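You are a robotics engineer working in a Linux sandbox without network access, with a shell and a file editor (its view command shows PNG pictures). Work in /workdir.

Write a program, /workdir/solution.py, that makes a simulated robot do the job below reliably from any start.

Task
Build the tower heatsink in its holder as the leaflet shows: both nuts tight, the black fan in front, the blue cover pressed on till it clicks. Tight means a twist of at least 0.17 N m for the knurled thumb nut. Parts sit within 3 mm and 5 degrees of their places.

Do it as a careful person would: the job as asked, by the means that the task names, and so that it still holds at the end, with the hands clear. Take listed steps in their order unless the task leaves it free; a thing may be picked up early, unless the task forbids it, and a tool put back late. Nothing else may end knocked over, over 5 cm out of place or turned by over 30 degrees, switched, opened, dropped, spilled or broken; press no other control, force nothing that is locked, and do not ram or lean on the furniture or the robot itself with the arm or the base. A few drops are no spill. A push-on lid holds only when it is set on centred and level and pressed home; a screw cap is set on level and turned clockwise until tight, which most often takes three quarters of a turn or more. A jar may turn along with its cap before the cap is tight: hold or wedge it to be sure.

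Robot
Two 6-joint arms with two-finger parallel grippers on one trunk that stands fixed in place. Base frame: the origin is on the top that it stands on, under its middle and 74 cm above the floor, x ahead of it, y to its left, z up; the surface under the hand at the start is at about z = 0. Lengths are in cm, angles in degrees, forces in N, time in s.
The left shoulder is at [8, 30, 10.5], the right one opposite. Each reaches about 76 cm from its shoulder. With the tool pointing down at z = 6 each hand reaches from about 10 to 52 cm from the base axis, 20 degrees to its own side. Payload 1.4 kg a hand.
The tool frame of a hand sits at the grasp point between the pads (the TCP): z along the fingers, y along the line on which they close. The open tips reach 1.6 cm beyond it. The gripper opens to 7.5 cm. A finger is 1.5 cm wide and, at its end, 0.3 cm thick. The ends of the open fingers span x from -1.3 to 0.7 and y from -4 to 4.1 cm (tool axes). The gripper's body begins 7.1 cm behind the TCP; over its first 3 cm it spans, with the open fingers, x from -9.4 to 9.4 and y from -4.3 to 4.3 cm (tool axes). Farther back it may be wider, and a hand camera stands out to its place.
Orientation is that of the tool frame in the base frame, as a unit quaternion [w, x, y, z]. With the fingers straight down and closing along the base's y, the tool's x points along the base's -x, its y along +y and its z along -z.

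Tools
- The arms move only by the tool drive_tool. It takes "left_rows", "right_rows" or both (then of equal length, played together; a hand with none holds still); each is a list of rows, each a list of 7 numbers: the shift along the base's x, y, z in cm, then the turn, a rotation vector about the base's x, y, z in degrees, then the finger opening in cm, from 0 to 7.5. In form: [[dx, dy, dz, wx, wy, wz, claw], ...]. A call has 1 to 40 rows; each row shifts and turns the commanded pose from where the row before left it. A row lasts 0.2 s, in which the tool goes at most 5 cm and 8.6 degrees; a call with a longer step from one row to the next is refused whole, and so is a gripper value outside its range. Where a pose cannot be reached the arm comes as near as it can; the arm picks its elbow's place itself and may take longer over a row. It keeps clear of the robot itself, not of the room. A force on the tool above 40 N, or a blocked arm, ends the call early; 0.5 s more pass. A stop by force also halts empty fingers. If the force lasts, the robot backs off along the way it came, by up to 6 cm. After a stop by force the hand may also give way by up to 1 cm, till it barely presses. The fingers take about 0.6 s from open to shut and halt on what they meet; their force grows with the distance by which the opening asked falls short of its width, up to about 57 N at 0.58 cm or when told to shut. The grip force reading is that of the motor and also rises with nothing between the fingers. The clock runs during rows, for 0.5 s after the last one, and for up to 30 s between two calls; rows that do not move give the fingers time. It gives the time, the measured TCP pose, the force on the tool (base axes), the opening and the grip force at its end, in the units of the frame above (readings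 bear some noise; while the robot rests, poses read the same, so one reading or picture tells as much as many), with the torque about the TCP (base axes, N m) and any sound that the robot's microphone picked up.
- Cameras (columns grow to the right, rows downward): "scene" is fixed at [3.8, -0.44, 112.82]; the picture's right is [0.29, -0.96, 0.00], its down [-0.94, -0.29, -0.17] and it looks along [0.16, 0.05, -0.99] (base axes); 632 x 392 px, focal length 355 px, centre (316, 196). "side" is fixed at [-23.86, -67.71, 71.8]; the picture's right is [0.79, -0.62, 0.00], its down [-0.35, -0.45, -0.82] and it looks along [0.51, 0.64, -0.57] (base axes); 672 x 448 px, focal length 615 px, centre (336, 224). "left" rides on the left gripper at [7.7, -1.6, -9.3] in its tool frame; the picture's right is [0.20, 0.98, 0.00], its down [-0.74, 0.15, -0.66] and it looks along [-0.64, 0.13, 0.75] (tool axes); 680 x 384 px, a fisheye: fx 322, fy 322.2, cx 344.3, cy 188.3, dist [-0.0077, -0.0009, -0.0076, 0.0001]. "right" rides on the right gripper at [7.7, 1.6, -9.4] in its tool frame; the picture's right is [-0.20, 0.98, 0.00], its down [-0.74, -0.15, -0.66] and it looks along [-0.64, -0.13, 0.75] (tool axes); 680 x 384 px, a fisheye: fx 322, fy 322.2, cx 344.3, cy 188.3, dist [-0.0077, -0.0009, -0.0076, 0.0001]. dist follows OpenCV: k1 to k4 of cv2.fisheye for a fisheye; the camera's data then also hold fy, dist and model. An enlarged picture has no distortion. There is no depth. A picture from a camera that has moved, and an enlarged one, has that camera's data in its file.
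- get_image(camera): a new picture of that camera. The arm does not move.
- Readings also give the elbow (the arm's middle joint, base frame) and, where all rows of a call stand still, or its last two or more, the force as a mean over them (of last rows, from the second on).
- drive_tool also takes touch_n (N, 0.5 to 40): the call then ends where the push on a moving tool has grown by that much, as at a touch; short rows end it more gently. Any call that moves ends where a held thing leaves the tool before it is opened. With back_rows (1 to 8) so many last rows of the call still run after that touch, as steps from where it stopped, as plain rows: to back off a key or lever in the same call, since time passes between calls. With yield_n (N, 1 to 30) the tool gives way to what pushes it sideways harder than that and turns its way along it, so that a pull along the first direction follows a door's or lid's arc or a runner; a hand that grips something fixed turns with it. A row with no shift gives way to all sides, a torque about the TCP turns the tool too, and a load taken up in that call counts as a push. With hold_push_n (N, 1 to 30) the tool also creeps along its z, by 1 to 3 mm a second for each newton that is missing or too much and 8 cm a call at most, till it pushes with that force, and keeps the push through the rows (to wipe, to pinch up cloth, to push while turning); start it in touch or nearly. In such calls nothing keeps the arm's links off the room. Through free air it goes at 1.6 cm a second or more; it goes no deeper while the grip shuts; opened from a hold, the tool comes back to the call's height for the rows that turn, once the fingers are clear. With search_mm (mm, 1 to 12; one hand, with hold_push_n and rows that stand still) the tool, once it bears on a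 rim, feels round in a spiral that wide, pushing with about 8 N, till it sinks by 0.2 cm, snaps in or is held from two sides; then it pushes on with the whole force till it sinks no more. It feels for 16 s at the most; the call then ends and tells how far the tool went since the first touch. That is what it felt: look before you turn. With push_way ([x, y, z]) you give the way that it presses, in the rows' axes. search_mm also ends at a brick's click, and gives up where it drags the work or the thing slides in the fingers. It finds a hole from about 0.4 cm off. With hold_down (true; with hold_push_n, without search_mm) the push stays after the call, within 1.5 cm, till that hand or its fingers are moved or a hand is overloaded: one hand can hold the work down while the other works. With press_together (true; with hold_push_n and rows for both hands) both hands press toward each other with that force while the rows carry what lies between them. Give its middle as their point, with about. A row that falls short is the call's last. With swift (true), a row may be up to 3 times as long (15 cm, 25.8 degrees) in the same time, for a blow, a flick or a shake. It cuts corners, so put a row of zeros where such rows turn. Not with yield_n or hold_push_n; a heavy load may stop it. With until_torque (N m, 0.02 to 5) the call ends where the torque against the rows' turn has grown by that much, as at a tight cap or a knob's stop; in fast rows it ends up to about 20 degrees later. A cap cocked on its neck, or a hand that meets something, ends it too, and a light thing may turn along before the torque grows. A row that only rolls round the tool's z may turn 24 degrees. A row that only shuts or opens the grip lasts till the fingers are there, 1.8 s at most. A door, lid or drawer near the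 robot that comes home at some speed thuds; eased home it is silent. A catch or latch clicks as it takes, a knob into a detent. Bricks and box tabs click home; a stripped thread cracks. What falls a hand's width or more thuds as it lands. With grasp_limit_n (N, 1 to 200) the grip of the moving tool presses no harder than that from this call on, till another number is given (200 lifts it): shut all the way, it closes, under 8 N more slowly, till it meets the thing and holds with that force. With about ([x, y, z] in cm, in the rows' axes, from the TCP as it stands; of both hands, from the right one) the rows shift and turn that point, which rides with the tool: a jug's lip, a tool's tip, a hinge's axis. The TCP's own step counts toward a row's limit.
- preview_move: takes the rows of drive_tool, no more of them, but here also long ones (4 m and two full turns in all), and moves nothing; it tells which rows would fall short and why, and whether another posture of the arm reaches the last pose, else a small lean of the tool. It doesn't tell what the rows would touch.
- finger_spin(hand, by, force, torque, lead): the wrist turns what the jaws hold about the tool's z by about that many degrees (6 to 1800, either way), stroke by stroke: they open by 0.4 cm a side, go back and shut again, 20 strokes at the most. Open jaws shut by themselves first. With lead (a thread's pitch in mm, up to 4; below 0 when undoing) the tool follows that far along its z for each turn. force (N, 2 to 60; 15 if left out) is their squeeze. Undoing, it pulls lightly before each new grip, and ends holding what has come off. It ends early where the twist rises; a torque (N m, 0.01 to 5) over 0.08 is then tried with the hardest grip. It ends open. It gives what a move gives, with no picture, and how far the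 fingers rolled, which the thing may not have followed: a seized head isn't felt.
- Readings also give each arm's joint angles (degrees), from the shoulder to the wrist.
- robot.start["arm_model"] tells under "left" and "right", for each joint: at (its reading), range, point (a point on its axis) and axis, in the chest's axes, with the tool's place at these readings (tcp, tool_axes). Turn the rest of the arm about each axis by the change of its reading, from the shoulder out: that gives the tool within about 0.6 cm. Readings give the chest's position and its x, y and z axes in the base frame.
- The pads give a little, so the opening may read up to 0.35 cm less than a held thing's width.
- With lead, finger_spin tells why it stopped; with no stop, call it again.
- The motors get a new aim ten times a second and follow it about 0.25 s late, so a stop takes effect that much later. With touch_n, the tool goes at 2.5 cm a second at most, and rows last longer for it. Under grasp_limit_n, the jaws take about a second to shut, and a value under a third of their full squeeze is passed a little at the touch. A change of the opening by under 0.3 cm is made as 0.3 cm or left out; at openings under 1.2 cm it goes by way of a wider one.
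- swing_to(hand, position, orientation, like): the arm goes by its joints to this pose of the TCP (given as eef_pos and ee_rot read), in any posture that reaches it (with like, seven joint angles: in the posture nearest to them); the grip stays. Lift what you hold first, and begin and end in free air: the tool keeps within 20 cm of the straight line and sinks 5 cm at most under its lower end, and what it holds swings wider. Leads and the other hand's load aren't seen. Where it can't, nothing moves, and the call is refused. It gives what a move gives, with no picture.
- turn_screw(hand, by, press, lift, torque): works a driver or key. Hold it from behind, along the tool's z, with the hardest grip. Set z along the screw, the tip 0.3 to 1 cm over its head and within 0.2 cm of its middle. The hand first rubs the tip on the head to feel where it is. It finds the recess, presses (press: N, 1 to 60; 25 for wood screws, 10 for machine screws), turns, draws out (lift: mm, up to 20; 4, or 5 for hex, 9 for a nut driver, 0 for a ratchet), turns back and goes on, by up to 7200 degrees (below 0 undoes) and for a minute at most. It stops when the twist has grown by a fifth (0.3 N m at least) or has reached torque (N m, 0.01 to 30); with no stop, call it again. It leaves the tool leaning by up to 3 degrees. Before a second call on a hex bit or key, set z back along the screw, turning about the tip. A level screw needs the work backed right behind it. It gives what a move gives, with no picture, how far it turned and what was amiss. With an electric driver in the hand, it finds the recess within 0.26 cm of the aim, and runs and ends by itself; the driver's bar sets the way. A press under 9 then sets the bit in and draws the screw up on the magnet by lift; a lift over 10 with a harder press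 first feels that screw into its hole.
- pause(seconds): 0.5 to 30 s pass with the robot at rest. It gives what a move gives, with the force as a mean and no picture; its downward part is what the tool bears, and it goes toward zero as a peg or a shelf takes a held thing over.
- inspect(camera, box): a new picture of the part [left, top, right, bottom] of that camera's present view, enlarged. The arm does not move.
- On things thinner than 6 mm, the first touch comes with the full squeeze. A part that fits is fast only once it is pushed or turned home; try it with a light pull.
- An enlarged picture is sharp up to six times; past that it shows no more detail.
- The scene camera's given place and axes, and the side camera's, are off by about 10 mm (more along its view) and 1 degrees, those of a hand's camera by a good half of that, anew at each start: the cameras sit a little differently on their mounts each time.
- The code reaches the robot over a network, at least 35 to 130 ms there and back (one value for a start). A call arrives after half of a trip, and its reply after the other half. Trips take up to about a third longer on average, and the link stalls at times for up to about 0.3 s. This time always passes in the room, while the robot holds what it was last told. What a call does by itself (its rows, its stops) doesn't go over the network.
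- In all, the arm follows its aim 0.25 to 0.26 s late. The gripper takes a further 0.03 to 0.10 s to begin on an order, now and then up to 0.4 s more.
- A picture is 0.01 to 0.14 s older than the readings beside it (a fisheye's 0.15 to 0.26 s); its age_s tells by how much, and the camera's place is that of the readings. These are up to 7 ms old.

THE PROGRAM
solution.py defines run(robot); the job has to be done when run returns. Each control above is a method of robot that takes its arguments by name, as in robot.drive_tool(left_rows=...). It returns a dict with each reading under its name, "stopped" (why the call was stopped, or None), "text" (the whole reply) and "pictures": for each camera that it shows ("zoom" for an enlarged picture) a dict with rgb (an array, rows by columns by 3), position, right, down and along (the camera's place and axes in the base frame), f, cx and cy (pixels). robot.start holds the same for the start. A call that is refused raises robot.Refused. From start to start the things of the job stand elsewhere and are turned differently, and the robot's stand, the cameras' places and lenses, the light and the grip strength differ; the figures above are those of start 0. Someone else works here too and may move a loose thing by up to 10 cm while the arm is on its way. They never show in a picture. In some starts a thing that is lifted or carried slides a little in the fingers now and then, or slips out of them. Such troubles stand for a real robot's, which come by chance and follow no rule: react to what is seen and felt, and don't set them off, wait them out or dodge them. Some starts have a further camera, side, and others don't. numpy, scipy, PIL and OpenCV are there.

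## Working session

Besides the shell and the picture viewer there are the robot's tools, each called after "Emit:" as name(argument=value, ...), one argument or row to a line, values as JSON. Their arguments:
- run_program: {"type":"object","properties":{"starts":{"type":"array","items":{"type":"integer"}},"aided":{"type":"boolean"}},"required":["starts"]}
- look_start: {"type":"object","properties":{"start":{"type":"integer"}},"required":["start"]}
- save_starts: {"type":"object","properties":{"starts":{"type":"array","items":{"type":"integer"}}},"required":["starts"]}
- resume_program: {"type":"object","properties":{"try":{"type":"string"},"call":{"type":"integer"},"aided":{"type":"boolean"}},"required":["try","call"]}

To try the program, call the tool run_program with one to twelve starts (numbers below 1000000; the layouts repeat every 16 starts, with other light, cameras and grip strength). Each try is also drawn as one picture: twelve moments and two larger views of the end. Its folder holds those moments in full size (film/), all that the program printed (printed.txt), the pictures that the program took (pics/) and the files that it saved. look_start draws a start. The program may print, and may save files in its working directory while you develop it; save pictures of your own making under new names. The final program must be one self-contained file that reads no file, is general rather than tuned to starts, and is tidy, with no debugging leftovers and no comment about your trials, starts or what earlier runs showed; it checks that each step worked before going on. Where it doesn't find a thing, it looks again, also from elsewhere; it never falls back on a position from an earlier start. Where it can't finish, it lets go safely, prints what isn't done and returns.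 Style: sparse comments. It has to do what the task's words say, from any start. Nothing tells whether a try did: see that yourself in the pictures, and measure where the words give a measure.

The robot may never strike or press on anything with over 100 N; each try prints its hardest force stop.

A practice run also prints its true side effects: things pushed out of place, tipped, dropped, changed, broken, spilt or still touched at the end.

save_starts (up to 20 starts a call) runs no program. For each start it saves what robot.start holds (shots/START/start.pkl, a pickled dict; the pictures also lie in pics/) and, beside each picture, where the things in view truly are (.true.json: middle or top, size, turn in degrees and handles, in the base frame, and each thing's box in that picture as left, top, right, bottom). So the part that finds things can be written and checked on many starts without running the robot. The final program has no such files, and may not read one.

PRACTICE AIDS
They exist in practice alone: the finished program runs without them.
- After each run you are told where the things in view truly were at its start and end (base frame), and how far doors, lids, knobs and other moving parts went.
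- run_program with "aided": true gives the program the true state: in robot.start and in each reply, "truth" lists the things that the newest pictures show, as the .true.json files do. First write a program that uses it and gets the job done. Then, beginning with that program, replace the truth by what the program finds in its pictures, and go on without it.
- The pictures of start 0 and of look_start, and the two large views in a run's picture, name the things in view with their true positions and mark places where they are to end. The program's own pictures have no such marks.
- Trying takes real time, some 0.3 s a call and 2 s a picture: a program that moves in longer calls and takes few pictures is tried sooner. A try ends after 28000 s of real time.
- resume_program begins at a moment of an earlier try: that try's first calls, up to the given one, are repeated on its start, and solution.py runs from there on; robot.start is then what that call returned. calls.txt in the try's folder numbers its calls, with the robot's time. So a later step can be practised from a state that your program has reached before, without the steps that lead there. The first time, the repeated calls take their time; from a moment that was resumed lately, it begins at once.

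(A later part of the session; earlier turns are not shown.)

```bash
cd /workdir; cat src/d_fit.py src/e_chain.py; 
```

```text
# ---------------------------------------------------------------- fitting shapes to pictures

ON_TABLE = spread((3, 3, 0, 0, 0, 20))


class Body:
    """A shape or a camera at a pose; doubt is that pose's covariance, or None where it is taken as known."""

    def __init__(self, shape, T, doubt=None):
        self.shape = shape
        self.expect(T, doubt)

    def expect(self, T, doubt=None):
        self.T, self.prior, self.doubt, self.rest = T.copy(), T.copy(), doubt, doubt

    def corners(self):
        return carry(self.T, self.shape.frame)

    def middle(self):
        return self.corners().mean(0)

    def gaps(self, centres, radii):
        """How far rows of balls keep from the body."""
        distance = self.shape.distance(carry(inv(self.T), centres).reshape(-1, 3), np.tile(radii + 3, len(centres)))
        return distance.reshape(len(centres), -1) - radii


class View:
    def __init__(self, picture, camera=None):
        self.picture = picture
        self.rgb = picture["rgb"]
        self.size = np.array(self.rgb.shape[1::-1])
        self.told = np.eye(4)
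        axes = np.array([picture["right"], picture["down"], picture["along"]]).T
        self.told[:3, :3] = Rotation.from_matrix(axes).as_matrix()
        self.told[:3, 3] = picture["position"]
        self.camera = camera or Body(None, self.told)
        self.f = np.array([picture["f"], picture.get("fy", picture["f"])])
        self.centre = np.array([picture["cx"], picture["cy"]])
        self.dist = picture["dist"] if picture.get("model") == "fisheye" else None
        self.screens = []
        self.tensors, self.paints = {}, {}

    def lens(self, Q):
        if self.dist is None:
            return Q[..., :2] / np.maximum(Q[..., 2:], 1e-3) * self.f + self.centre
        r = norm(Q[..., :2]) + 1e-9
        angle = np.arctan2(r, Q[..., 2])
        bent = angle * np.polyval([*self.dist[::-1], 1], np.minimum(angle, 1.25) ** 2)
        return Q[..., :2] * (bent / r)[..., None] * self.f + self.centre

    def project(self, P):
        return self.lens(carry(inv(self.camera.T), P))

    def pixels(self, point):
        """Pixels per cm at a point."""
        return self.f[0] / norm(point - self.camera.T[:3, 3])

    def covers(self, bodies):
        """Shapes and poses of the bodies and of all else that stands in the way of this view."""
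        return [(b.shape, b.T) for b in bodies] + [(shape, self.camera.T @ T) for shape, T in self.screens]

    def inside(self, u, margin=3):
        ok = ((u > margin) & (u < self.size - margin)).all(-1)
        return ok if self.dist is None else ok & (norm(u - self.centre) < 1.03 * self.f[0])

    def sample(self, image, u):
        grid = np.clip(u - 0.5, -9, 9999).astype(np.float32).reshape(len(u), -1, 2)
        out = cv2.remap(image, grid, None, cv2.INTER_LINEAR, borderMode=cv2.BORDER_CONSTANT)
        return out.reshape(u.shape[:-1] + image.shape[2:])

    def tensor(self, blur):
        if blur not in self.tensors:
            image = cv2.GaussianBlur(self.rgb.astype(np.float32), (0, 0), blur)
            gx, gy = (cv2.Scharr(image, -1, *order, scale=np.hypot(blur, 0.8) / 13) for order in ((1, 0), (0, 1)))
            self.tensors[blur] = np.dstack([(gx * gx).sum(2), (gx * gy).sum(2), (gy * gy).sum(2)])
        return self.tensors[blur]

    def contrast(self, u, normal, blur):
        """Height of the colour step across the given normals."""
        J = self.sample(self.tensor(blur), u)
        nx, ny = normal[..., 0], normal[..., 1]
        along = J[..., 0] * nx * nx + 2 * J[..., 1] * nx * ny + J[..., 2] * ny * ny
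        return np.sqrt(np.maximum(along - 3 * (J[..., 0] + J[..., 2] - along), 0))


class Trace:
    """The lines of a body that one view shows."""

    def __init__(self, view, body, others=()):
        self.view, self.body = view, body
        eye = view.camera.T[:3, 3]
        P, tangent, weight = body.shape.edges(carry(inv(body.T), eye))
        world = carry(body.T, P)
        keep = np.flatnonzero((weight > 0) & view.inside(view.project(world)))
        screens = [(b.shape, b.T, -0.012) for b in {body, *others}]
        screens += [(shape, view.camera.T @ T, 0.08) for shape, T in view.screens]
        for shape, T, grow in screens:
            if len(keep):
                keep = keep[~shape.hides(carry(inv(T), eye), carry(inv(T), world[keep]), grow)]
        self.index, self.P, self.tangent, self.weight = keep, P[keep], tangent[keep], weight[keep]
        self.place()

    def place(self):
        self.world = carry(self.body.T, self.P)
        self.u = self.view.project(self.world)
        step = self.view.project(carry(self.body.T, self.P + 0.01 * self.tangent)) - self.u
        self.normal = unit(step[:, ::-1] * [1, -1])

    def search(self, reach):
        """Finds the picture's edges within reach pixels of each point."""
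        blur = 0.8 if reach < 7 else 1.5 if reach < 16 else 2.5
        offsets = np.linspace(-reach - 1, reach + 1, 2 * min(int(2 * reach) + 2, 24) + 1)
        c = self.view.contrast(self.u[:, None] + offsets[:, None] * self.normal[:, None], self.normal[:, None], blur)
        left, mid, right = c[:, :-2], c[:, 1:-1], c[:, 2:]
        peak = (mid > left) & (mid >= right) & (mid > 6)
        shift = 0.5 * (left - right) / np.minimum(left - 2 * mid + right, -1e-6)
        self.found = offsets[1:-1] + np.clip(shift, -1, 1) * (offsets[1] - offsets[0])
        self.strength = peak * mid ** 2 / (mid ** 2 + 20 ** 2)
        self.step = peak * mid
        self.u0, self.normal0 = self.u, self.normal

    def match(self, width):
        """Each point's signed distance from its best edge, and how much it counts."""
        miss = self.found - ((self.u - self.u0) * self.normal0).sum(1)[:, None]
        near = 1 / (1 + (miss / width) ** 2) ** 2
        best = np.arange(len(miss)), (near * self.strength * np.sqrt(self.step)).argmax(1)
        return miss[best], (near * self.strength)[best]

    def slopes(self):
        """Pixels across each line per cm that its point moves."""
        moved = self.view.project(self.world[:, None] + 0.01 * np.eye(3)) - self.u[:, None]
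        return (moved * self.normal0[:, None]).sum(2) / 0.01


def fit(views, bodies, reach=0.4, others=()):
    """Moves doubtful bodies and cameras till the lines lie on the pictures' edges; rest is the doubt that is left."""
    movers = [b for b in dict.fromkeys([*bodies, *(v.camera for v in views)]) if b.doubt is not None]
    slots, n = {b: slice(6 * k, 6 * k + 6) for k, b in enumerate(movers)}, 6 * len(movers)
    stiff = np.zeros((n, n))
    for b in movers:
        stiff[slots[b], slots[b]] = np.linalg.inv(b.doubt)
    for shrink in (1, 0.6, 0.35, 0.2, 0.1, 0):
        traces = [Trace(v, b, [*bodies, *others]) for v in views for b in bodies if v.camera in slots or b in slots]
        traces = [t for t in traces if len(t.P) >= 8]
        for t in traces:
            t.reach = max(reach * shrink * t.view.pixels(t.world.mean(0)), 2.5)
            t.search(t.reach)
        for share in (0.8, 0.6, 0.45, 0.4):
            H, g = stiff.copy(), stiff @ np.concatenate([gap(b.prior, b.T) for b in movers])
            for t in traces:
                miss, weight = t.match(t.reach * share)
                slopes, J = t.slopes(), np.zeros((len(miss), n))
                for b, sign in ((t.body, 1), (t.view.camera, -1)):
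                    if b in slots:
                        J[:, slots[b]] = sign * np.c_[slopes, np.radians(np.cross(t.world - b.T[:3, 3], slopes))]
                weight = weight * t.weight / t.reach ** 2
                H += (J.T * weight) @ J
                g += J.T @ (weight * miss)
            step = np.linalg.solve(H, g)
            for b in movers:
                b.T = nudge(b.T, step[slots[b]])
            for t in traces:
                t.place()
    rest = np.linalg.inv(H)
    for b in movers:
        b.rest = rest[slots[b], slots[b]]


def agreement(views, body, others=()):
    """The share of a body's visible lines that lie on edges."""
    traces = [t for t in (Trace(v, body, others) for v in views) if len(t.P) >= 8]
    for t in traces:
        t.search(3)
    return sum(t.weight @ t.match(1.5)[1] for t in traces) / (sum(t.weight.sum() for t in traces) + 5)


def fit_widely(views, body, mover, others=(), reach=0.3):
    """Like fit, for one body or camera that may lie too far off its prior; returns the agreement."""
    tries = np.random.default_rng(0).multivariate_normal(np.zeros(6), mover.doubt, 2000)
    poses, scores = nudge(mover.prior, tries), 0.0
    mover.T = mover.prior.copy()
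    for t in (Trace(v, body, others) for v in views):
        if len(t.P) >= 8:
            some = slice(None, None, len(t.P) // 100 + 1)
            moved = carry(poses, t.P[some]) if mover is body else carry(mover.T @ inv(poses), t.world[some])
            blur = int(np.clip(0.1 * t.view.pixels(t.world.mean(0)), 2, 5))
            c = t.view.contrast(t.view.project(moved), t.normal[some], blur)
            scores = scores + (c ** 2 / (c ** 2 + 20 ** 2)) @ t.weight[some]
    results = []
    for T in [mover.prior, *poses[np.argsort(-np.atleast_1d(scores))[:4]]]:
        mover.T = T.copy()
        fit(views, [body], reach, others)
        off = gap(mover.T, mover.prior)
        share = agreement(views, body, others)
        results.append((share - 0.002 * off @ np.linalg.solve(mover.doubt, off), share, mover.T, mover.rest))
    _, share, mover.T, mover.rest = max(results, key=lambda r: r[0])
    return share
# ---------------------------------------------------------------- kinematics

JOINTS = [0, 1, 3, 4, 5, 6]


def spin(axis, angles):
    K = np.cross(np.eye(3), axis)
    a = np.radians(angles)[:, None, None]
    return np.eye(3) + np.sin(a) * K + (1 - np.cos(a)) * K @ K


class Chain:
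    """An arm's geometry; every method takes rows of six joint angles or a stack of poses."""

    def __init__(self, start, side):
        model, chest = start["arm_model"][side], np.array(start["chest position"])
        self.at, self.range, points, axes = (np.array(model[k])[JOINTS] for k in ("at", "range", "point", "axis"))
        self.points, self.axes = points + chest, unit(axes)
        self.tool = pose(model["tcp"] + chest, turn_of(np.array(model["tool_axes"]).T))

    def forward(self, q):
        """The tool's poses, and each joint's point and axis."""
        q = np.atleast_2d(q)
        R, t = np.tile(np.eye(3), (len(q), 1, 1)), np.zeros((len(q), 3))
        points, axes = [], []
        for point, axis, angles in zip(self.points, self.axes, (q - self.at).T):
            points.append(R @ point + t)
            axes.append(R @ axis)
            R = R @ spin(axis, angles)
            t = points[-1] - R @ point
        T = np.tile(np.eye(4), (len(q), 1, 1))
        T[:, :3, :3], T[:, :3, 3] = R, t
        return T @ self.tool, np.stack(points, 1), np.stack(axes, 1)

    def guess(self, T):
        wrist = T @ inv(self.tool) @ np.r_[self.points[5], 1]
        start, out = self.points[5] - self.points[0], wrist[:, :3] - self.points[0]
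        swing = np.degrees(np.arctan2(out[:, 1], out[:, 0]) - np.arctan2(start[1], start[0]))
        q = np.tile([0, 35, 75, 60, 90, 0.0], (len(T), 1))
        q[:, 0] = self.at[0] + swing * self.axes[0, 2]
        now, _, axes = self.forward(q)
        a, b = now[:, :3, 1], T[:, :3, 1]
        q[:, 5] = np.degrees(np.arctan2((np.cross(a, b) * axes[:, 5]).sum(1), (a * b).sum(1)))
        return q

    def solve(self, T, seed):
        """Joint angles for the poses, and whether they reach them."""
        q = np.broadcast_to(seed, (len(T), 6)).copy()
        busy = np.arange(len(T))
        for _ in range(25):
            now, points, axes = self.forward(q[busy])
            miss = gap(T[busy], now) * np.repeat([1, np.radians(20)], 3)
            J = np.concatenate([np.cross(axes, now[:, None, :3, 3] - points), 20 * axes], 2)
            step = np.degrees(np.linalg.solve(J @ J.swapaxes(1, 2) + 0.2 * np.eye(6), J @ miss[..., None])[..., 0])
            q[busy] += step * np.minimum(1, 20 / (abs(step).max(1, keepdims=True) + 1e-9))
            busy = busy[norm(miss) > 0.01]
            if not len(busy):
                break
        return q, ~np.isin(np.arange(len(T)), busy)

    def room(self, q):
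        return np.minimum(q - self.range[:, 0], self.range[:, 1] - q).min(-1)
```

```bash
cd /workdir; cat src/f_arm.py src/g_find.py
```

```text
# ---------------------------------------------------------------- an arm

class Trouble(Exception):
    """A step can't go on as planned."""


class Dropped(Trouble):
    """The held part has left the fingers."""


class Lost(Exception):
    """There is no use in trying again."""


# How far an arm may be off its readings: joint zeros, sag, foot, tool, and a part that holds only nearby.
ERRORS = np.r_[2, 1.5, 1.5, 3, 3, 3, 0.7, 0.7, 0.7, 2.5, 2.5, 0.15, 0.5, 0.7, 1.5,
               0.1, 0.1, 0.1, 0.15, 0.15, 0.15, 0.06, 0.06, 0.06, 0.15, 0.15, 0.15]
NEARBY = slice(21, 27)
MOUNT = (0.45, 0.45, 0.9, 0.4, 0.4, 0.4)
JITTER = spread((0.03, 0.03, 0.03, 0.1, 0.1, 0.1))
OPEN, ROOM = 7.5, 3.0
FOLDED, SWEEP = np.array([-10, 100, 76]), np.array([1.5, 1.5, 1, 0.6, 0.5, 0.4])


class Arm:
    """Moves a hand in the room's frame, and learns from its camera how the readings differ from the truth."""

    def __init__(self, robot, side, obstacles):
        self.robot, self.side, self.obstacles = robot, side, obstacles
        self.chain = Chain(robot.start, side)
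        self.errors, self.doubt = np.zeros(len(ERRORS)), np.diag(ERRORS ** 2)
        self.claw, self.other, self.snapped = OPEN, None, False
        self.held = self.grasp = self.grip = self.first_grip = None
        self.take_in(robot.start)
        self.learnt_at = self.aim = self.q
        self.mount = inv(self.read) @ View(robot.start["pictures"][side]).told

    def take_in(self, reply):
        w, *v = reply[self.side + "_ee_rot"]
        self.read = pose(reply[self.side + "_eef_pos"], Rotation.from_quat([*v, w]).as_rotvec(degrees=True))
        self.q = self.chain.solve(self.read[None], np.array(reply[self.side + "_joint angles"])[JOINTS])[0][0]
        self.opening = reply[self.side + "_opening"]
        self.torque = np.array(reply[self.side + "_ft_torque"])
        self.force = np.array(reply.get(self.side + "_mean force", reply[self.side + "_wrist_force"]))

    # -------- the model

    def model(self, q):
        """True tool poses for motor angles, their slopes against the errors, and the joints' places."""
        T, points, axes = self.chain.forward(np.add(q, self.errors[:6]))
        n, tcp, R = len(T), T[:, None, :3, 3], T[:, :3, :3]
        joints = np.concatenate([np.radians(np.cross(axes, tcp - points)), axes], 2).swapaxes(1, 2)
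        weight = (np.cross(carry(T, [(-3, 0, -9)]) - points, -Z) * axes).sum(2) / [1, 30, 30, 15, 1, 1]
        foot, tool = np.tile(np.eye(6), (n, 1, 1)), np.zeros((n, 6, 6))
        foot[:, :3, 3:] = np.radians(np.cross(np.eye(3), tcp - points[:, :1])).swapaxes(1, 2)
        tool[:, :3, :3] = tool[:, 3:, 3:] = R
        slopes = np.concatenate([joints, (joints * weight[:, None])[:, :, 1:4], foot, tool,
                                 np.broadcast_to(np.eye(6), (n, 6, 6))], 2)
        return nudge(T, slopes[:, :, 6:] @ self.errors[6:]), slopes, points + self.errors[9:12]

    @property
    def T(self):
        return self.model(self.q)[0][0]

    @property
    def load(self):
        return self.T @ self.grip

    def solve(self, T, seed=None):
        """Motor angles for true poses, and the degrees they keep from their limits (below 0: out of reach)."""
        T = np.reshape(T, (-1, 4, 4))
        q = self.chain.guess(T) if seed is None else np.broadcast_to(seed, (len(T), 6))
        for _ in range(3):
            rest = self.model(q)[1][:, :, 6:] @ self.errors[6:]
            q, reached = self.chain.solve(nudge(T, -rest), q + self.errors[:6])
            q = q - self.errors[:6]
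        return q, np.where(reached, self.chain.room(q), -99)

    # -------- the camera

    def fit_mount(self):
        """Finds where the camera truly sits, from the fingers at two openings."""
        camera, shots = Body(None, self.mount, spread(MOUNT, self.mount)), []
        for opening in (OPEN, 2.5):
            self.jaws(opening)
            view = View(self.robot.get_image(camera=self.side)["pictures"][self.side], camera)
            shots.append(([view], Body(make_fingers(round(self.opening, 2)), np.eye(4))))
        self.jaws(OPEN)
        share = fit_widely(*shots[0], camera, reach=0.5)
        camera.expect(camera.T, camera.rest + spread((0.05, 0.05, 0.05, 0.1, 0.1, 0.1)))
        fit(*shots[1][:1], [shots[1][1]], 0.15)
        if min(share, agreement(*shots[1])) < 0.55:
            return False
        self.mount = camera.T
        return True

    def camera(self):
        fade = np.exp(-norm(self.q - self.learnt_at) / 40)
        self.learnt_at = self.q
        self.errors[NEARBY] *= fade
        self.doubt[NEARBY] *= fade
        self.doubt[:, NEARBY] *= fade
        self.doubt[NEARBY, NEARBY] += np.diag(ERRORS[NEARBY] ** 2) * (1 - fade ** 2)
        (T,), (slopes,), _ = self.model(self.q)
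        A = lever(T[:3, :3] @ self.mount[:3, 3])
        self.slopes = A @ slopes
        return Body(None, T @ self.mount, self.slopes @ self.doubt @ self.slopes.T + A @ JITTER @ A.T)

    def learn(self, camera):
        gain = self.doubt @ self.slopes.T @ np.linalg.inv(camera.doubt)
        self.errors += gain @ gap(camera.T, camera.prior)
        self.doubt -= gain @ (camera.doubt - camera.rest) @ gain.T

    def look(self):
        view = View(self.robot.get_image(camera=self.side)["pictures"][self.side])
        view.camera, view.screens = self.camera(), [(make_fingers(round(self.opening, 1)), inv(self.mount))]
        return [view]

    def zoom(self, views, points):
        """Adds an enlarged view of the points."""
        wide = views[0]
        u = np.clip(wide.project(points), 0, wide.size)
        half = np.clip(np.ptp(u, axis=0).max() / 2 + 12, 70, wide.size[1] / 2)
        middle = np.clip((u.min(0) + u.max(0)) / 2, half, wide.size - half)
        box = [int(v) for v in (*(middle - half), *(middle + half))]
        views.append(View(self.robot.inspect(camera=self.side, box=box)["pictures"]["zoom"], wide.camera))
        views[-1].screens = wide.screens

    # -------- keeping clear

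    def balls(self, q, opening=None):
        T, _, points = self.model(q)
        balls = hand_balls(round(self.opening if opening is None else opening, 1), round(self.mount[1, 3], 1))
        if self.held:
            balls = np.vstack([balls, carry(self.grip, self.held.shape.skin) @ np.eye(3, 4)])
        links = [points[:, k] + share * (points[:, k + 1] - points[:, k])
                 for k, shares in ((3, (1,)), (2, (1, 0.75, 0.5, 0.25)), (1, (1, 0.75, 0.5))) for share in shares]
        radii = np.r_[balls[:, 3], 4.5, 4.5, 5, 6, 6, 5, 5, 5]
        return np.concatenate([carry(T, balls[:, :3]), np.stack(links, 1)], 1), radii

    def outline(self):
        (T,), _, (points,) = self.model(self.q)
        shape = Shape(2.0)
        for a, b in itertools.pairwise([*points[1:4], points[5], carry(T, (-3, 0, -4))]):
            shape.rod(a, b, 3.5)
        return shape.done()

    def clearance(self, q, opening=None, spare=(), other=True):
        """For each posture, the distance of the arm and its load from all else, up to 3 cm."""
        P, radii = self.balls(q, opening)
        gaps = [norm(P[:, :-8] - P[:, k, None]) - radii[:-8] - radii[k] for k in (-3, -2, -1)]
        P, radii = P[:, :-2], radii[:-2]
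        gaps += [body.gaps(P, radii) for body in self.obstacles() if body is not self.held and body not in spare]
        if other:
            (centres,), sizes = self.other.balls(self.other.q)
            keep = (sizes > 0) | (np.arange(len(sizes)) % 6 == 0)
            gaps += [norm(P - centre) - radii - size - 1 for centre, size in zip(centres[keep], sizes[keep])
                     if norm(P[:, 0] - centre).min() < 25 or size > 4]
        return np.minimum(np.min([g.min(1) for g in gaps], 0), 3)

    def between(self, a, b, pace):
        """Postures from a to b, at most pace cm and twice as many degrees apart."""
        steps = np.diff(self.chain.forward(np.linspace(a, b, 9))[0], axis=0)
        length = max(norm(steps[:, :3, 3]).max(), np.degrees(norm(steps[:, :3, :3]).max()) / 2)
        return np.linspace(a, b, int(8 * length / pace) + 2)[1:]

    def way_out(self, q):
        """A posture near q that has more room, on a way that is no tighter than q itself."""
        T, start = self.model(q)[0][0], self.clearance(q)[0]
        if start > 1.8:
            return q
        ways = unit([-T[:3, 2], *(way for way in lattice((-1, 1), (-1, 1), (0, 2), 3) if way.any())])
        far, room = self.solve([pose(9 * way) @ T for way in ways], q)
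        postures = np.linspace(q, np.where(room[:, None] > -99, far, q), 19, axis=1)
        clear = self.clearance(postures.reshape(-1, 6)).reshape(len(ways), -1)
        clear = np.minimum(clear, self.chain.room(postures) + start)
        dip = np.minimum(np.minimum.accumulate(clear, 1) - min(start, 1.0), 0)
        merit = np.minimum(clear, 2.3) + 6 * dip - 0.03 * np.arange(19)
        return postures.reshape(-1, 6)[merit.argmax()]

    def route(self, start, goal, margin=2.2):
        """Postures on a free way between two others; near its ends the way may be as tight as they are."""
        places, slack = self.model([start, goal])[0], self.clearance([start, goal])

        def blocked(q):
            away = np.stack([gap(self.model(q)[0], T) for T in places], 1)
            need = 0.75 * slack - 0.1 + 0.1 * margin * (norm(away[..., :3]) + norm(away[..., 3:]) / 6)
            return (self.clearance(q) < np.minimum(need.min(1), margin)).any()

        def free(a, b):
            q = self.between(a, b, 1.2)
            return not any(blocked(q[k::4]) for k in range(min(len(q), 4)))

        def fold(q, share=1.0):
            return q + share * np.r_[0, FOLDED - q[1:4], 0, 0]

        def nearest(tree, q):
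            return min(tree, key=lambda path: norm((path[-1] - q) * SWEEP))

        def straighten(path):
            k = next(k for k in range(len(path) - 1, 0, -1) if k == 1 or free(path[0], path[k]))
            return [path[k]] + (straighten(path[k:]) if k + 1 < len(path) else [])

        if free(start, goal):
            return [goal]
        for stop in (fold(q, k) for k in (0.1, 0.2, 0.4, 0.7) for q in ((start + goal) / 2, start, goal)):
            if free(stop, goal) and free(start, stop):
                return [stop, goal]
        trees, chance = ([[start]], [[goal]]), np.random.default_rng(0)
        for k, order in itertools.product(range(100), SIDES):
            here, there = trees[::order]
            target = fold(here[0][0], chance.random()) + chance.normal(size=6) * 20
            path = nearest(here, target)
            aside = path[-1] + unit(target - path[-1]) * chance.uniform(5, 20) * (k > 0)
            for stop in (aside, fold(aside, 0.3), fold(aside)):
                if self.chain.room(stop) < min(ROOM, self.chain.room(path[-1])) or not free(path[-1], stop):
                    break
                path, rest = [*path, stop], nearest(there, stop)
                here.append(path)
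                if free(stop, rest[-1]):
                    note('rrt', k, margin)
                    return straighten((path + rest[::-1])[::order])
        if margin > 0.7:
            return self.route(start, goal, margin / 1.8)
        raise Trouble(f"the {self.side} arm finds no free way")

    # -------- moving

    def drive(self, steps, claws=None, **options):
        """Plays steps of the commanded pose; tells why they were stopped, if they were."""
        parts = np.maximum(norm(steps[:, :3]) / 4.9, norm(steps[:, 3:]) / 8.5).astype(int) + 1
        rows = np.c_[steps / parts[:, None], np.broadcast_to(self.claw if claws is None else claws, len(steps))]
        rows = np.repeat(rows, parts, 0).tolist()
        for k in range(0, len(rows), 40):
            reply = self.robot.drive_tool(**{self.side + "_rows": rows[k:k + 40]}, **options)
            self.claw = rows[k:k + 40][-1][6]
            self.snapped |= "snap" in str(reply.get("heard"))
            self.take_in(reply)
            if self.held and self.opening < max(self.grasp.width - 1, 0.12):
                self.aim = self.q
                raise Dropped(f"the {self.held.name} slipped out of the fingers")
            if reply["stopped"] or "out of reach" in reply["text"]:
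                return reply["stopped"] or "out of reach"
        return None

    def follow(self, q, claws=None, **options):
        T = self.chain.forward(np.vstack([self.aim, q, q[-1], q[-1]]))[0]
        claws = None if claws is None else np.r_[claws, claws[-1], claws[-1]]
        stopped = self.drive(gap(T[1:], T[:-1]).round(6), claws, **options)
        self.aim = self.q if stopped else q[-1]
        return stopped

    def travel(self, stops):
        """Moves through postures, the slower the tighter it is."""
        q = np.vstack([self.between(a, b, 0.5) for a, b in zip([self.aim, *stops], stops)])
        clear = minimum_filter1d(self.clearance(q), 7)
        clock = np.cumsum(0.5 / np.clip(1.3 * clear, 0.6, 2.5 if self.held else 3.8))
        ticks = np.linspace(0, clock[-1], int(clock[-1]) + 2)[1:]
        if self.follow(np.transpose([np.interp(ticks, clock, angles) for angles in q.T])):
            raise Trouble(f"the {self.side} arm met something on its way")

    def swing(self, goal):
        direct = self.between(self.q, goal, 0.5)
        if len(direct) < 30 and self.clearance(direct).min() > min(*self.clearance([self.q, goal]), 1.5) - 0.1:
            return self.travel([goal])
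        leave, enter = self.way_out(self.q), self.way_out(goal)
        stops = [leave, *self.route(leave, enter)]
        if self.clearance(goal)[0] > 1.0:
            return self.travel([*stops, goal])
        self.travel(stops)
        self.settle(self.model(enter)[0][0], 0.2, 2)
        return self.travel([goal])

    def go(self, T, within=0.15):
        (q,), (room,) = self.solve(T)
        if room < -1:
            raise Trouble(f"the {self.side} arm can't reach its goal")
        self.swing(q)
        self.settle(T, within)
        if norm(gap(T, self.T)[:3]) > within + 0.7:
            self.aim = self.q
            raise Trouble(f"the {self.side} arm is held up")

    def line(self, T, pace=1.0, **options):
        now = self.model(self.aim)[0][0]
        way = gap(T, now)
        count = int(max(norm(way[:3]), norm(way[3:]) / 3) / pace) + 1
        q, room = self.solve(nudge(now, np.linspace(0, way, count + 1)[1:]), self.q)
        if room.min() < -5:
            raise Trouble(f"the {self.side} arm can't reach its goal")
        return self.follow(q, **options)

    def settle(self, T, within=0.1, tries=5):
        """The arm comes to rest a little off its aim, by chance, so small misses are mended only in part."""
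        if norm(gap(T, self.model(self.aim)[0][0])) > 0.03:
            self.line(T)
        before = np.inf
        for _ in range(tries):
            miss = gap(T, self.T) * [1, 1, 0.6, 0.12, 0.12, 0.12]
            size = max(norm(miss[:3]), norm(miss[3:]))
            if size < within or size > max(0.8 * before, 0.22):
                return
            before = size
            self.aim = self.aim + np.clip(2.5 * size, 0.4, 0.9) * (self.q - self.aim)
            self.line(T)

    def alight(self, T, within=0.1):
        """Brings the load to T from above; the joints' friction then stays as it is on the way further down."""
        before = np.inf
        for k in range(4):
            if k:
                self.aim = self.aim + 0.7 * (self.q - self.aim)
            self.line(raised(T, 0.5) @ inv(self.grip), 0.3)
            self.line(T @ inv(self.grip), 0.2)
            size = norm(gap(T, self.load)[:3] * [1, 1, 0.6])
            if size < within or size > max(0.8 * before, 0.22):
                return
            before = size

    def jaws(self, opening, **options):
        self.drive(np.zeros((2, 6)), opening, **options)

# ---------------------------------------------------------------- finding things

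# Colours as (log red/green, log blue/green).
HUES = dict(grey=(-0.03, 0), yellow=(0, -0.5), brown=(0.24, -0.35), copper=(0.5, -0.45), blue=(-0.5, 0.6))
ALIKE = ({"blue"}, {"black"}, {"grey", "white"}, {"copper", "brass"})


class Kind:
    """How a thing looks: its shape, its colour, points that show this colour, and the turn after which it repeats."""

    def __init__(self, shape, colour, patch, period, count=1, least=0.5):
        self.shape, self.colour, self.count, self.least = SHAPES[shape], colour, count, least
        self.lay(np.eye(4), patch.reshape(-1, 3), period)

    def lay(self, rest, patch, period):
        self.rest, self.patch, self.period = rest, patch, period
        self.yaws = np.arange(0, period, 8) if period > 0 else np.arange(period, 1 - period, 3)
        self.doubt = ON_TABLE if len(self.yaws) > 1 else spread((3, 3, 0, 0, 0, 0.4))
        corners = carry(rest, self.shape.corners)
        low, high = corners.min(0) - 0.5, corners.max(0) + 0.5
        ring = lattice((low[0], high[0]), (low[1], high[1]), (0, carry(rest, patch)[:, 2].max()), 7)
        ring = carry(inv(rest), ring[((ring == low) | (ring == high))[:, :2].any(1)])
        self.ring = ring[self.shape.distance(ring, 9) < 1.5]

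    def fallen(self, turn):
        other, corners = copy.copy(self), carry(pose(turn=turn), self.shape.corners)
        shift = -np.r_[(corners.min(0) + corners.max(0))[:2] / 2, corners[:, 2].min()]
        other.lay(pose(shift, turn), self.patch - 0.4 * Z, 360)
        return other


FAN_BODY = lattice((-1.5, 0.4), (-3.5, 3.5), (0.5, 7.5), 4)
KINDS = {
    "holder": Kind("holder", "yellow", lattice((-5.5, 7), (-6.5, 6.5), PLATE, 7), -12),
    "leaflet": Kind("leaflet", "white", lattice(0, (-20, 20), (1, 18), 8) @ [X, Y, (0.5, 0, 1)], -6, least=0.35),
    "carton": Kind("carton", "gold", lattice((-16, 16), (-8, 8), 9, 7), -3, 2, least=0.15),
    "rack": Kind("rack", "black", lattice((-5.6, 5.6), (-4.7, 4.7), RACK_PLATE, 7), -12, least=0.3),
    "cover": Kind("cover", "blue", lattice((-2, 2), (-3.2, 3.2), 1.4), 180),
    "base": Kind("base", "copper", lattice((-2.3, 2.3), (-1.4, 1.4), 1.0), 180),
    "nut": Kind("nut", "brass", lattice((-0.6, 0.6), (-0.6, 0.6), NUT_H, 4), 1, 2),
    "pack": Kind("pack", "grey", lattice((-2.2, 2.2), (-3.6, 3.6), PACK_H, 6), 180, 4),
    "bar": Kind("bar", "grey", lattice((-4.8, 4.8), (-1, 1), 0.9, 6), 180),
    "black fan": Kind("fan", "black", FAN_BODY, 360, least=0.42),
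    "white fan": Kind("fan", "white", FAN_BODY, 360),
    "pipe": Kind("pipe", "copper", lattice(0, 0, (4.5, 11), 12)[:, None] + [LEG_Y * Y, -LEG_Y * Y], 0, 0),
}
ON_SIDE, ON_BACK, ON_FRONT, ON_HEAD = (90, 0, 0), (0, 90, 0), (0, -90, 0), (180, 0, 0)
FALLS = {"base": (ON_SIDE, (129, 0, 0)), "pipe": (ON_BACK,), "bar": (ON_SIDE, ON_HEAD), "nut": (ON_SIDE, ON_HEAD),
         "pack": (ON_SIDE, ON_BACK), "cover": (ON_SIDE, ON_BACK, ON_HEAD),
         "black fan": (ON_FRONT, ON_BACK, ON_HEAD), "white fan": (ON_FRONT, ON_BACK, ON_HEAD)}
# The ways in which a part can rest on the table; the further back, the more it takes to stand it up.
RESTS = {name: [KINDS[name]] * (name != "pipe") + [KINDS[name].fallen(turn) for turn in turns]
         for name, turns in FALLS.items()}


def chroma(rgb):
    logs = np.log(cv2.GaussianBlur(rgb.astype(np.float32), (0, 0), 1) + 10)
    return logs[..., ::2] - logs[..., 1:2]


def table_hue(view):
    values = view.sample(chroma(view.rgb), view.project(lattice((10, 45), (-35, 35), 0, 60)))
    counts, a, b = np.histogram2d(*values.T, 30, [(-2, 1), (-2, 1)])
    i, j = np.unravel_index(counts.argmax(), counts.shape)
    return np.median(values[norm(values - (a[i], b[j])) < 0.25], 0)


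def paint(view, colour, table):
    """For each pixel, how far it has the colour."""
    if not view.paints:
        hue = chroma(view.rgb)
        nearest = norm(hue[:, :, None] - np.float32([table, *HUES.values()])).argmin(2)
        maps = {name: nearest == k for k, name in enumerate(("table", *HUES))}
        green = view.rgb[..., 1]
        level = np.median(green[maps["table"]]) if maps["table"].mean() > 0.03 else 130
        maps["black"] = (maps["grey"] | (green < 0.22 * level)) & (green < 0.55 * level)
        maps["white"] = maps["grey"] & (green > 0.6 * level)
        maps["copper"] |= maps["brown"] | (view.rgb.min(2) > 215) & (green > 245)
        maps["gold"] = maps["yellow"] | maps["copper"]
        maps["brass"] = maps["copper"] + maps["yellow"] * np.clip(-0.8 - 2.5 * hue[..., 1], 0.3, 1)
        view.paints = {name: np.minimum(m, view.rgb.any(2)).astype(np.float32) for name, m in maps.items()}
    return view.paints[colour]


def from_above(views, low, high, grain=0.11):
    """Joins views from one camera into one that looks straight down on a part of the table."""
    eye = views[0].camera.T[:3, 3]
    x, y = np.meshgrid(*(np.arange(b - grain / 2, a, -grain) for a, b in zip(low, high)), indexing="ij")
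    rgb, best = np.zeros(x.shape + (3,), np.float32), np.zeros(x.shape)
    for view in views:
        u = view.project(np.dstack([x, y, 0 * x]))
        inside, colours = view.inside(u, 1), view.sample(view.rgb, u).astype(np.float32)
        shared = inside & (best > 0)
        if shared.sum() > 500:
            colours *= np.median((rgb[shared] + 1) / (colours[shared] + 1), 0)
        merit = inside * (np.minimum(u, view.size - u).min(-1) + 1) * view.f[0] ** 4
        rgb[merit > best] = colours[merit > best]
        best = np.maximum(best, merit)
    cy, cx = (np.array(high) - eye[:2]) / grain
    return View(dict(rgb=np.clip(rgb, 0, 255).astype(np.uint8), position=eye, right=-Y, down=-X, along=-Z,
                     f=eye[2] / grain, cx=cx, cy=cy))


def showing(view, P, others):
    """Which of these points the view shows."""
    eye, seen = view.camera.T[:3, 3], view.inside(view.project(P))
    for shape, T in view.covers(others):
        seen &= ~shape.hides(carry(inv(T), eye), carry(inv(T), P))
    return seen


def likeness(view, kind, T, shifts, table, blur=1, others=()):
    """How well colour and edges match a thing at pose T, for each shift."""
    body, colours = Body(kind.shape, T), paint(view, kind.colour, table)
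    trace = Trace(view, body, others)
    patch, ring = carry(T, kind.patch), carry(T, kind.ring)
    eye = carry(inv(T), view.camera.T[:3, 3])
    ring = ring[showing(view, ring, others) & ~kind.shape.hides(eye, eye + 1.5 * (kind.ring - eye), 0.15)]
    patch = patch[showing(view, patch, others)]
    if min(len(trace.P), len(patch), len(ring)) < 6:
        return np.zeros(len(shifts)), np.zeros(len(shifts))
    inner, outer = (view.sample(colours, view.project(P + shifts[:, None])).mean(1) for P in (patch, ring))
    some = slice(None, None, len(trace.P) // 120 + 1)
    c = view.contrast(view.project(trace.world[some] + shifts[:, None]), trace.normal[some], blur)
    return inner - outer, (c ** 2 / (c ** 2 + 20 ** 2)) @ trace.weight[some] / trace.weight[some].sum()


def disc(radius, step):
    span = np.arange(-(radius // step), radius // step + 1) * step
    return np.array([(a, b, 0) for a in span for b in span if a * a + b * b <= radius ** 2])


def hunt(view, kind, T, radius, table, yaws=None, others=()):
    """Bodies that stand within radius of T and match the picture, with their scores; the best first."""
    middle = (T @ inv(kind.rest))[:3, 3]
    pixels = view.pixels(middle)
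    step = max(2.5 / pixels, radius / 11)
    shifts, blur = disc(radius, step), int(np.clip(0.5 * step * pixels, 1, 6))
    yaws = kind.yaws if yaws is None else np.array(yaws)
    poses = [swivelled(T, middle, yaw * Z) for yaw in yaws]
    scores = np.array([sum(likeness(view, kind, turned, shifts, table, blur, others)) for turned in poses])
    found, best = [], scores.max()
    while len(found) < 4 and scores.max() > max(0.5, best - 0.25):
        k, i = np.unravel_index(scores.argmax(), scores.shape)
        scores[np.ix_(abs(wrap(yaws - yaws[k], max(kind.period, 180))) < 20, norm(shifts - shifts[i]) < 1 + step)] = 0
        found.append(Body(kind.shape, pose(shifts[i]) @ poses[k], kind.doubt))
    doubt, view.camera.doubt = view.camera.doubt, None
    for body in found:
        fit([view], [body], 1.5 * step + 0.15, others)
        body.kind = kind
        body.score = rating([view], body, table, others)
    view.camera.doubt = doubt
    return sorted(found, key=lambda b: -b.score)


def rating(views, body, table, others):
    colour = np.mean([likeness(view, body.kind, body.T, np.zeros((1, 3)), table, 1, others)[0][0] for view in views])
    return np.sqrt(max(colour, 0) * agreement(views, body, others))


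def search(view, kinds, low, high, table, known=(), count=1, beneath=()):
    """The best matches of a thing between two corners of the table; of the known things it may lie on those beneath."""
    kind, rivals = kinds[0], [b for b in known if b not in beneath]
    middle, size = carry(kind.rest, kind.patch.mean(0)), np.sort(np.ptp(kind.patch, axis=0))[1:]
    x, y = np.meshgrid(*(np.arange(a, b, 0.3) for a, b in zip(low, high)), indexing="ij")
    P = np.dstack([x, y, 0 * x + middle[2]])
    colours = view.sample(paint(view, kind.colour, table), view.project(P))
    eye = view.camera.T[:3, 3]
    for shape, T in view.covers(rivals):
        rays = eye + 1.3 * (P[colours > 0] - eye)
        colours[colours > 0] *= ~shape.hides(carry(inv(T), eye), carry(inv(T), rays), 0.3)
    core, rim = (cv2.GaussianBlur(colours, (0, 0), k * np.sqrt(size.prod())) for k in (0.85, 2.5))
    heat, found, radius = core - rim, [], 0.35 * size.max() + 1.2
    for _ in range(count + 9):
        at = np.unravel_index(heat.argmax(), heat.shape)
        if heat[at] < (0.1 if kind.count else 0.04) or sum(b.score > kind.least + 0.15 for b in found) >= count:
            break
        heat[np.hypot(x - x[at], y - y[at]) < radius] = 0
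        T = flat(x[at], y[at])
        T[2, 3] = PLATE * any(b.gaps(carry(T, [[0.4 * Z]]), np.zeros(1)) < 0 for b in beneath)
        found += [b for k in kinds for b in hunt(view, k, T @ k.rest, radius, table, others=known)[:1]
                  if showing(view, carry(b.T, k.patch), known).mean() > 0.45]
        found.sort(key=lambda b: -b.score)
        found = [b for k, b in enumerate(found) if not any(overlap(b, c) for c in [*found[:k], *rivals])]
    return [b for b in found[:count] if b.score > kind.least]


def sweep(view, kind, low, high, table):
    """The best match, if any, of a large thing that stands between two corners of the table."""
    found = [b for x, y in tiles(low, high, 15) for b in hunt(view, kind, flat(x, y), 11, table) if b.score > kind.least]
    return sorted(found, key=lambda b: -b.score)[:1]


def overlap(a, b):
    return any((p.shape.distance(carry(inv(p.T) @ q.T, 0.8 * q.shape.skin + [0, 0, 0.05]), 1) < 0).any()
               for p, q in ((a, b), (b, a)))
```

```bash
cd /workdir; cat src/h_bench.py
```

```text
# ---------------------------------------------------------------- the bench and what stands on it

PARKED = np.r_[-90.0, FOLDED, 90, 0]
BENCH = (6, -70), (74, 58)
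LOOSE = ("cover", "base", "nut", "pack", "bar", "black fan", "white fan")
SURE = 0.1
SEEN_FROM_AFAR, LEANING = spread((0.6, 0.6, 0, 0, 0, 2)), spread((0.5, 0.5, 0.7, 7, 7, 4))


def make_robot_stand(margin):
    s = Shape(2.0)
    s.rod((0, 0, 0), (0, 0, 3.3), 4.1 + 0.4 * margin)
    s.rod((0, 0, 3), (0, 0, 8), 3.8)
    s.rod((0, 0, 5), (-16, 0, 58), 2.6)
    for side in SIDES:
        s.box((2.3, 8.6 + 0.3 * margin), (side * (22.1 - 0.7 * margin), side * 40), (0, 1.2))
        s.rod((6, side * 30, 0), (6, side * 30, 13 + margin), 4.5 + margin)
    return s.done()


class Bench:
    """Knows where things are, and finds them again."""

    def __init__(self, robot):
        self.robot = robot
        self.top = Body(make_block((-60, 90), (-90, 90), (-9, -0.5)), np.eye(4))
        self.things, self.built, self.walls = [], [], [self.top]
        self.stand = Body(make_robot_stand(3), np.eye(4))
        self.arms = self.left, self.right = [Arm(robot, side, self.obstacles) for side in ("left", "right")]
        self.left.other, self.right.other = self.right, self.left
        self.scene_fix, self.table = np.eye(4), None

    def obstacles(self):
        return [*self.things, *self.built, *self.walls, self.stand]

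    def screen_off(self, view, arms):
        """Marks what the robot itself hides in a view."""
        own = [(make_robot_stand(0), self.stand.T), *((arm.outline(), np.eye(4)) for arm in arms)]
        view.screens = view.screens + [(shape, inv(view.camera.T) @ T) for shape, T in own]
        return view

    def named(self, name):
        return [b for b in self.things if b.name == name]

    def add(self, name, body, doubt=SEEN_FROM_AFAR):
        body.name, body.kind = name, getattr(body, "kind", KINDS[name])
        body.expect(body.T, doubt)
        self.things.append(body)
        return body

    def park(self, arm):
        """Tells whether the arm had to move."""
        out = norm(arm.q - PARKED) > 10
        if out:
            arm.swing(PARKED)
        return out

    def overview(self, low=BENCH[0], high=BENCH[1]):
        wide = View(self.robot.get_image(camera="scene")["pictures"]["scene"])
        views = [wide]
        for x, y in tiles(low, high, 45):
            middle = carry(inv(self.scene_fix), (x, y, 0))
            half = np.minimum(wide.pixels(middle) * 26 * wide.size / wide.size[1], wide.size / 2)
            u = np.clip(wide.project(middle), half, wide.size - half)
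            box = [int(v) for v in (*(u - half), *(u + half))]
            views.append(View(self.robot.inspect(camera="scene", box=box)["pictures"]["zoom"]))
        view = from_above(views, np.subtract(low, 6), np.add(high, 6))
        view.camera.expect(self.scene_fix @ view.told)
        return self.screen_off(view, self.arms)

    def stand_back(self):
        for arm in self.arms:
            arm.line(tool_at(arm.T[:3, 3] + [-1, 0, 8], yaw_of(arm.T @ tool_at((0, 0, 0))), 22), 2)
            folded = np.r_[arm.q[0], PARKED[1:]]
            if arm.follow(np.vstack([arm.between(arm.aim, folded, 3.8), arm.between(folded, PARKED, 3.8)])):
                raise Trouble(f"the {arm.side} arm can't get out of the view")

    def find_fixtures(self, view):
        """Tells whether the holder, the leaflet behind it and the rack are in sight; cartons may stand to the sides."""
        self.table, self.things = table_hue(view), []
        for holder in search(view, [KINDS["holder"]], *BENCH, self.table):
            self.add("holder", holder, ON_TABLE)
            for name, low, high in (("leaflet", (8, -25), (35, 25)), ("carton", (-5, 35), (24, 64)),
                                    ("carton", (-5, -64), (24, -35))):
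                for body in sweep(view, KINDS[name], holder.T[:2, 3] + low, holder.T[:2, 3] + high, self.table):
                    self.add(name, body, ON_TABLE)
        for rack in search(view, [KINDS["rack"]], *BENCH, self.table, self.things):
            self.add("rack", rack, ON_TABLE)
        return all(self.named(name) for name in ("holder", "leaflet", "rack"))

    def survey(self):
        view = next(filter(self.find_fixtures, (self.overview() for _ in range(3))), None)
        if not view:
            raise Lost("the holder, the leaflet or the rack isn't in sight")
        for name in LOOSE:
            kind = KINDS[name]
            for body in search(view, [kind], *BENCH, self.table, self.things, kind.count):
                if body.score > kind.least + SURE:
                    self.add(name, body, ON_TABLE)
        note('survey', *['%s %.2f' % (b.name, b.score) for b in self.things])
        view.camera.expect(view.told, spread((0.3, 0.3, 2, 0.7, 0.7, 0.1)))
        fit([view], self.things, 0.5)
        self.scene_fix = view.camera.T @ inv(view.told)
        for body in self.things:
            body.expect(body.T, SEEN_FROM_AFAR)
        (self.holder,) = self.named("holder")
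        self.holder.expect(self.holder.T)
        self.things.remove(self.holder)
        self.built.append(self.holder)
        back = flat(self.holder.T[0, 3], 0)
        self.walls += [Body(make_block(x, (-90, 90), z), back) for x, z in (((34.5, 60), (0, 90)), ((19, 60), (39, 90)))]
        for rack in self.named("rack"):
            for x in (-RACK_PITCH, 0, RACK_PITCH):
                self.add("pipe", Body(SHAPES["pipe"], rack.T @ pose((x, 0, RACK_PLATE))))

    def viewpoints(self, arm, target, distance, yaws, pitches, lowest=15):
        """Tool poses from which the arm's camera looks at a point, with their postures and how free these are."""
        bearing = np.degrees(np.arctan2(*(target - arm.chain.points[0])[1::-1]))
        T = np.array([tool_at(target, bearing + yaw, pitch) for yaw in yaws for pitch in pitches])
        T = T @ pose(-arm.mount[:3, 3] - distance * arm.mount[:3, 2])
        T[:, 2, 3] = np.maximum(T[:, 2, 3], lowest)
        q, room = arm.solve(T)
        free = np.minimum(arm.clearance(q), room / 2)
        return T[free > 2.5], q[free > 2.5]

    def calibrate(self, arm):
        """Teaches an arm its errors from views of the holder that differ as much as they can."""
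        mounted, good, target = arm.fit_mount(), 0, carry(self.holder.T, (0, 0, 1))
        q = np.vstack([self.viewpoints(arm, target, far, range(-60, 61, 15), range(-15, 40, 10))[1] for far in (22, 30)])
        apart = np.full(len(q), np.inf)
        for k in range(min(len(q), 10)):
            goal = q[apart.argmax() if k else norm(q - q.mean(0)).argmin()]
            apart = np.minimum(apart, norm(q - goal))
            arm.swing(goal)
            mounted = mounted or arm.fit_mount()
            good += mounted and self.fix(arm, arm.look()) > 0.3
            if good == 5:
                return
        if good < 3:
            raise Trouble(f"the {arm.side} camera doesn't make out the holder")

    def fix(self, arm, views):
        """Places a hand's camera by the holder and what is built in it; returns the agreement."""
        camera = views[0].camera
        A = lever(self.holder.T[:3, 3] - camera.T[:3, 3])[:3]
        blur = np.sqrt(np.trace(A @ camera.doubt @ A.T))
        if blur > 0.45:
            found = hunt(views[0], KINDS["holder"], self.holder.T, 2 * blur + 1, self.table)
            if not found:
                snap('nofix', views, self.built)
                return 0.0
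            camera.T = self.holder.T @ inv(found[0].T) @ camera.T
            fit(views, self.built, 1.0, self.things)
        fit(views, self.built, 0.3, self.things)
        share = agreement(views, self.holder, self.built + self.things)
        note('fix', arm.side, blur, share, gap(camera.T, camera.prior))
        snap('fix', views, self.built)
        if share > 0.3:
            arm.learn(camera)
            self.stand.T = pose([*self.right.errors[9:11], 0])
        return share

    def find(self, name):
        """Looks for one more thing of a kind: from above, then all over the bench with the hands' cameras."""
        kind, known = KINDS[name], self.things + self.built
        beneath = [b for b in known if b.name not in ("leaflet", "carton")
                   and not any({KINDS[b.name].colour, kind.colour} <= colours for colours in ALIKE)]

        def views():
            yield self.overview(), *BENCH
            if any([self.park(arm) for arm in self.arms]):
                yield self.overview(), *BENCH
            for arm, rows in ((self.right, (-35, -15)), (self.left, (25, 5))):
                for point in [np.array([x, y, 0]) for y in rows for x in (52, 33, 14)]:
                    q = self.viewpoints(arm, point, 30, range(-45, 46, 15), range(-20, 41, 10))[1]
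                    if len(q):
                        self.park(arm.other)
                        arm.swing(q[norm(q - q.mean(0)).argmin()])
                        yield self.screen_off(arm.look()[0], [arm.other]), point[:2] - 16, point[:2] + 16

        doubted = []
        for view, low, high in views():
            for _ in range(3):
                found = search(view, RESTS[name], low, high, self.table, known + doubted, 1, beneath)
                note('find', name, *[(b.score, b.T[:2, 3]) for b in found])
                if not found:
                    break
                self.examine(self.add(name, found[0]))
                if found[0].score > kind.least + SURE:
                    return found[0]
                doubted.append(self.things.pop())
        if not any(b.score > kind.least - SURE for b in doubted):
            raise Lost(f"the {name} is nowhere to be seen")
        return self.add(name, max(doubted, key=lambda b: b.score))

    def find_again(self, body):
        self.things.remove(body)
        found = self.find(body.name)
        self.things[self.things.index(found)] = body
        vars(body).update(vars(found))

    def around(self, body, reach=22):
        return [b for b in self.things + self.built if b is not body and norm(b.T[:3, 3] - body.T[:3, 3]) < reach]

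    def examine(self, body):
        """Looks closely, from two sides, at how a part lies that may have fallen over or may lean on something."""
        middle, others, views, found = body.middle(), self.around(body), [], []
        arm, T, q = max(((a, *self.viewpoints(a, middle, 22, range(-90, 91, 15), range(-30, 31, 10)))
                         for a in self.arms), key=lambda v: len(v[1]))
        if not len(q):
            return
        eyes = (T @ arm.mount)[:, :3, 3]
        first = eyes[:, 2].argmax()
        self.park(arm.other)
        for k in (first, abs(norm(eyes - eyes[first]) - 16).argmin()):
            arm.swing(q[k])
            views += arm.look()
        views[0].camera.doubt = None
        floor = carry(body.T, body.shape.corners)[:, 2].min()
        for kind in RESTS[body.name]:
            T = flat(*middle[:2], floor if floor < 1 else 0) @ kind.rest
            for best in hunt(views[0], kind, T, 1.5 + 0.2 * norm(body.shape.high - body.shape.low), self.table, None, others)[:2]:
                for yaw in range(0, kind.period, 90) or (0,):
                    guess = copy.copy(best)
                    guess.expect(swivelled(best.T, best.middle(), yaw * Z), kind.doubt)
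                    found += [self.try_out(views, guess, others)]
        for guess in sorted(found, key=lambda b: -b.score)[:3]:
            guess = copy.copy(guess)
            A = lever(guess.T[:3, 3] - guess.middle())
            guess.expect(guess.T, A @ LEANING @ A.T)
            found += [self.try_out(views, guess, others, widely=True)]
        best = max(found, key=lambda b: b.score, default=None)
        note('examine', body.name, *['%d:%.2f' % (RESTS[body.name].index(b.kind), b.score) for b in sorted(found, key=lambda b: -b.score)[:8]])
        body.score = best.score if best else 0
        if body.score > 0.35:
            body.kind = best.kind
            body.expect(best.T, SEEN_FROM_AFAR)
        snap('examine', views, [body], others)

    def try_out(self, views, guess, others, widely=False):
        for view in views:
            view.camera.T = view.camera.prior
        if widely:
            fit_widely(views, guess, guess, others, 0.5)
        else:
            fit(views, [guess], 0.5, others)
        guess.score = rating(views, guess, self.table, others) - 0.04 * widely
        return guess

    def study(self, arm, body):
        """Measures a loose thing from where the hand stands; tells whether it is there."""
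        views, kind, others = arm.look(), body.kind, self.around(body)
        turns = len(kind.yaws) > 1
        found = hunt(views[0], kind, body.T, 1.6, self.table, (-8, 0, 8) if turns else None, others)[:1]
        score = found[0].score if found else 0
        if kind.count and score < 0.7:
            found = [b for b in hunt(views[0], kind, body.T, 11, self.table, None, others)
                     if b.score > max(score + 0.05, 0.5) and not any(overlap(b, c) for c in others)] or found
        note('study', body.name, score, *[x for b in found for x in (b.score, gap(b.T, body.T))])
        coloured = found and found[0].score > 0.42
        if coloured and norm(gap(found[0].T, body.T) * [1, 1, 1, 0, 0, 0.2]) > 2:
            body.expect(found[0].T, kind.doubt)
        elif not turns:
            body.expect(body.T, kind.doubt / 25)
        if coloured:
            body.T = found[0].T
        fit(views, [body], 0.3, others)
        # In glare the colour may be missing, but then the lines have to agree all the better.
        if not coloured and agreement(views, body, others) < 0.6:
            body.T = body.prior
            snap('lost', views, [body], others)
            return False
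        snap('study', views, [body], others)
        arm.learn(views[0].camera)
        seen = arm.T @ arm.mount @ inv(views[0].camera.T) @ body.T
        body.expect(nudge(body.prior, gap(seen, body.prior) * [1, 1, 0, 0, 0, 1]), SEEN_FROM_AFAR)
        return True
```

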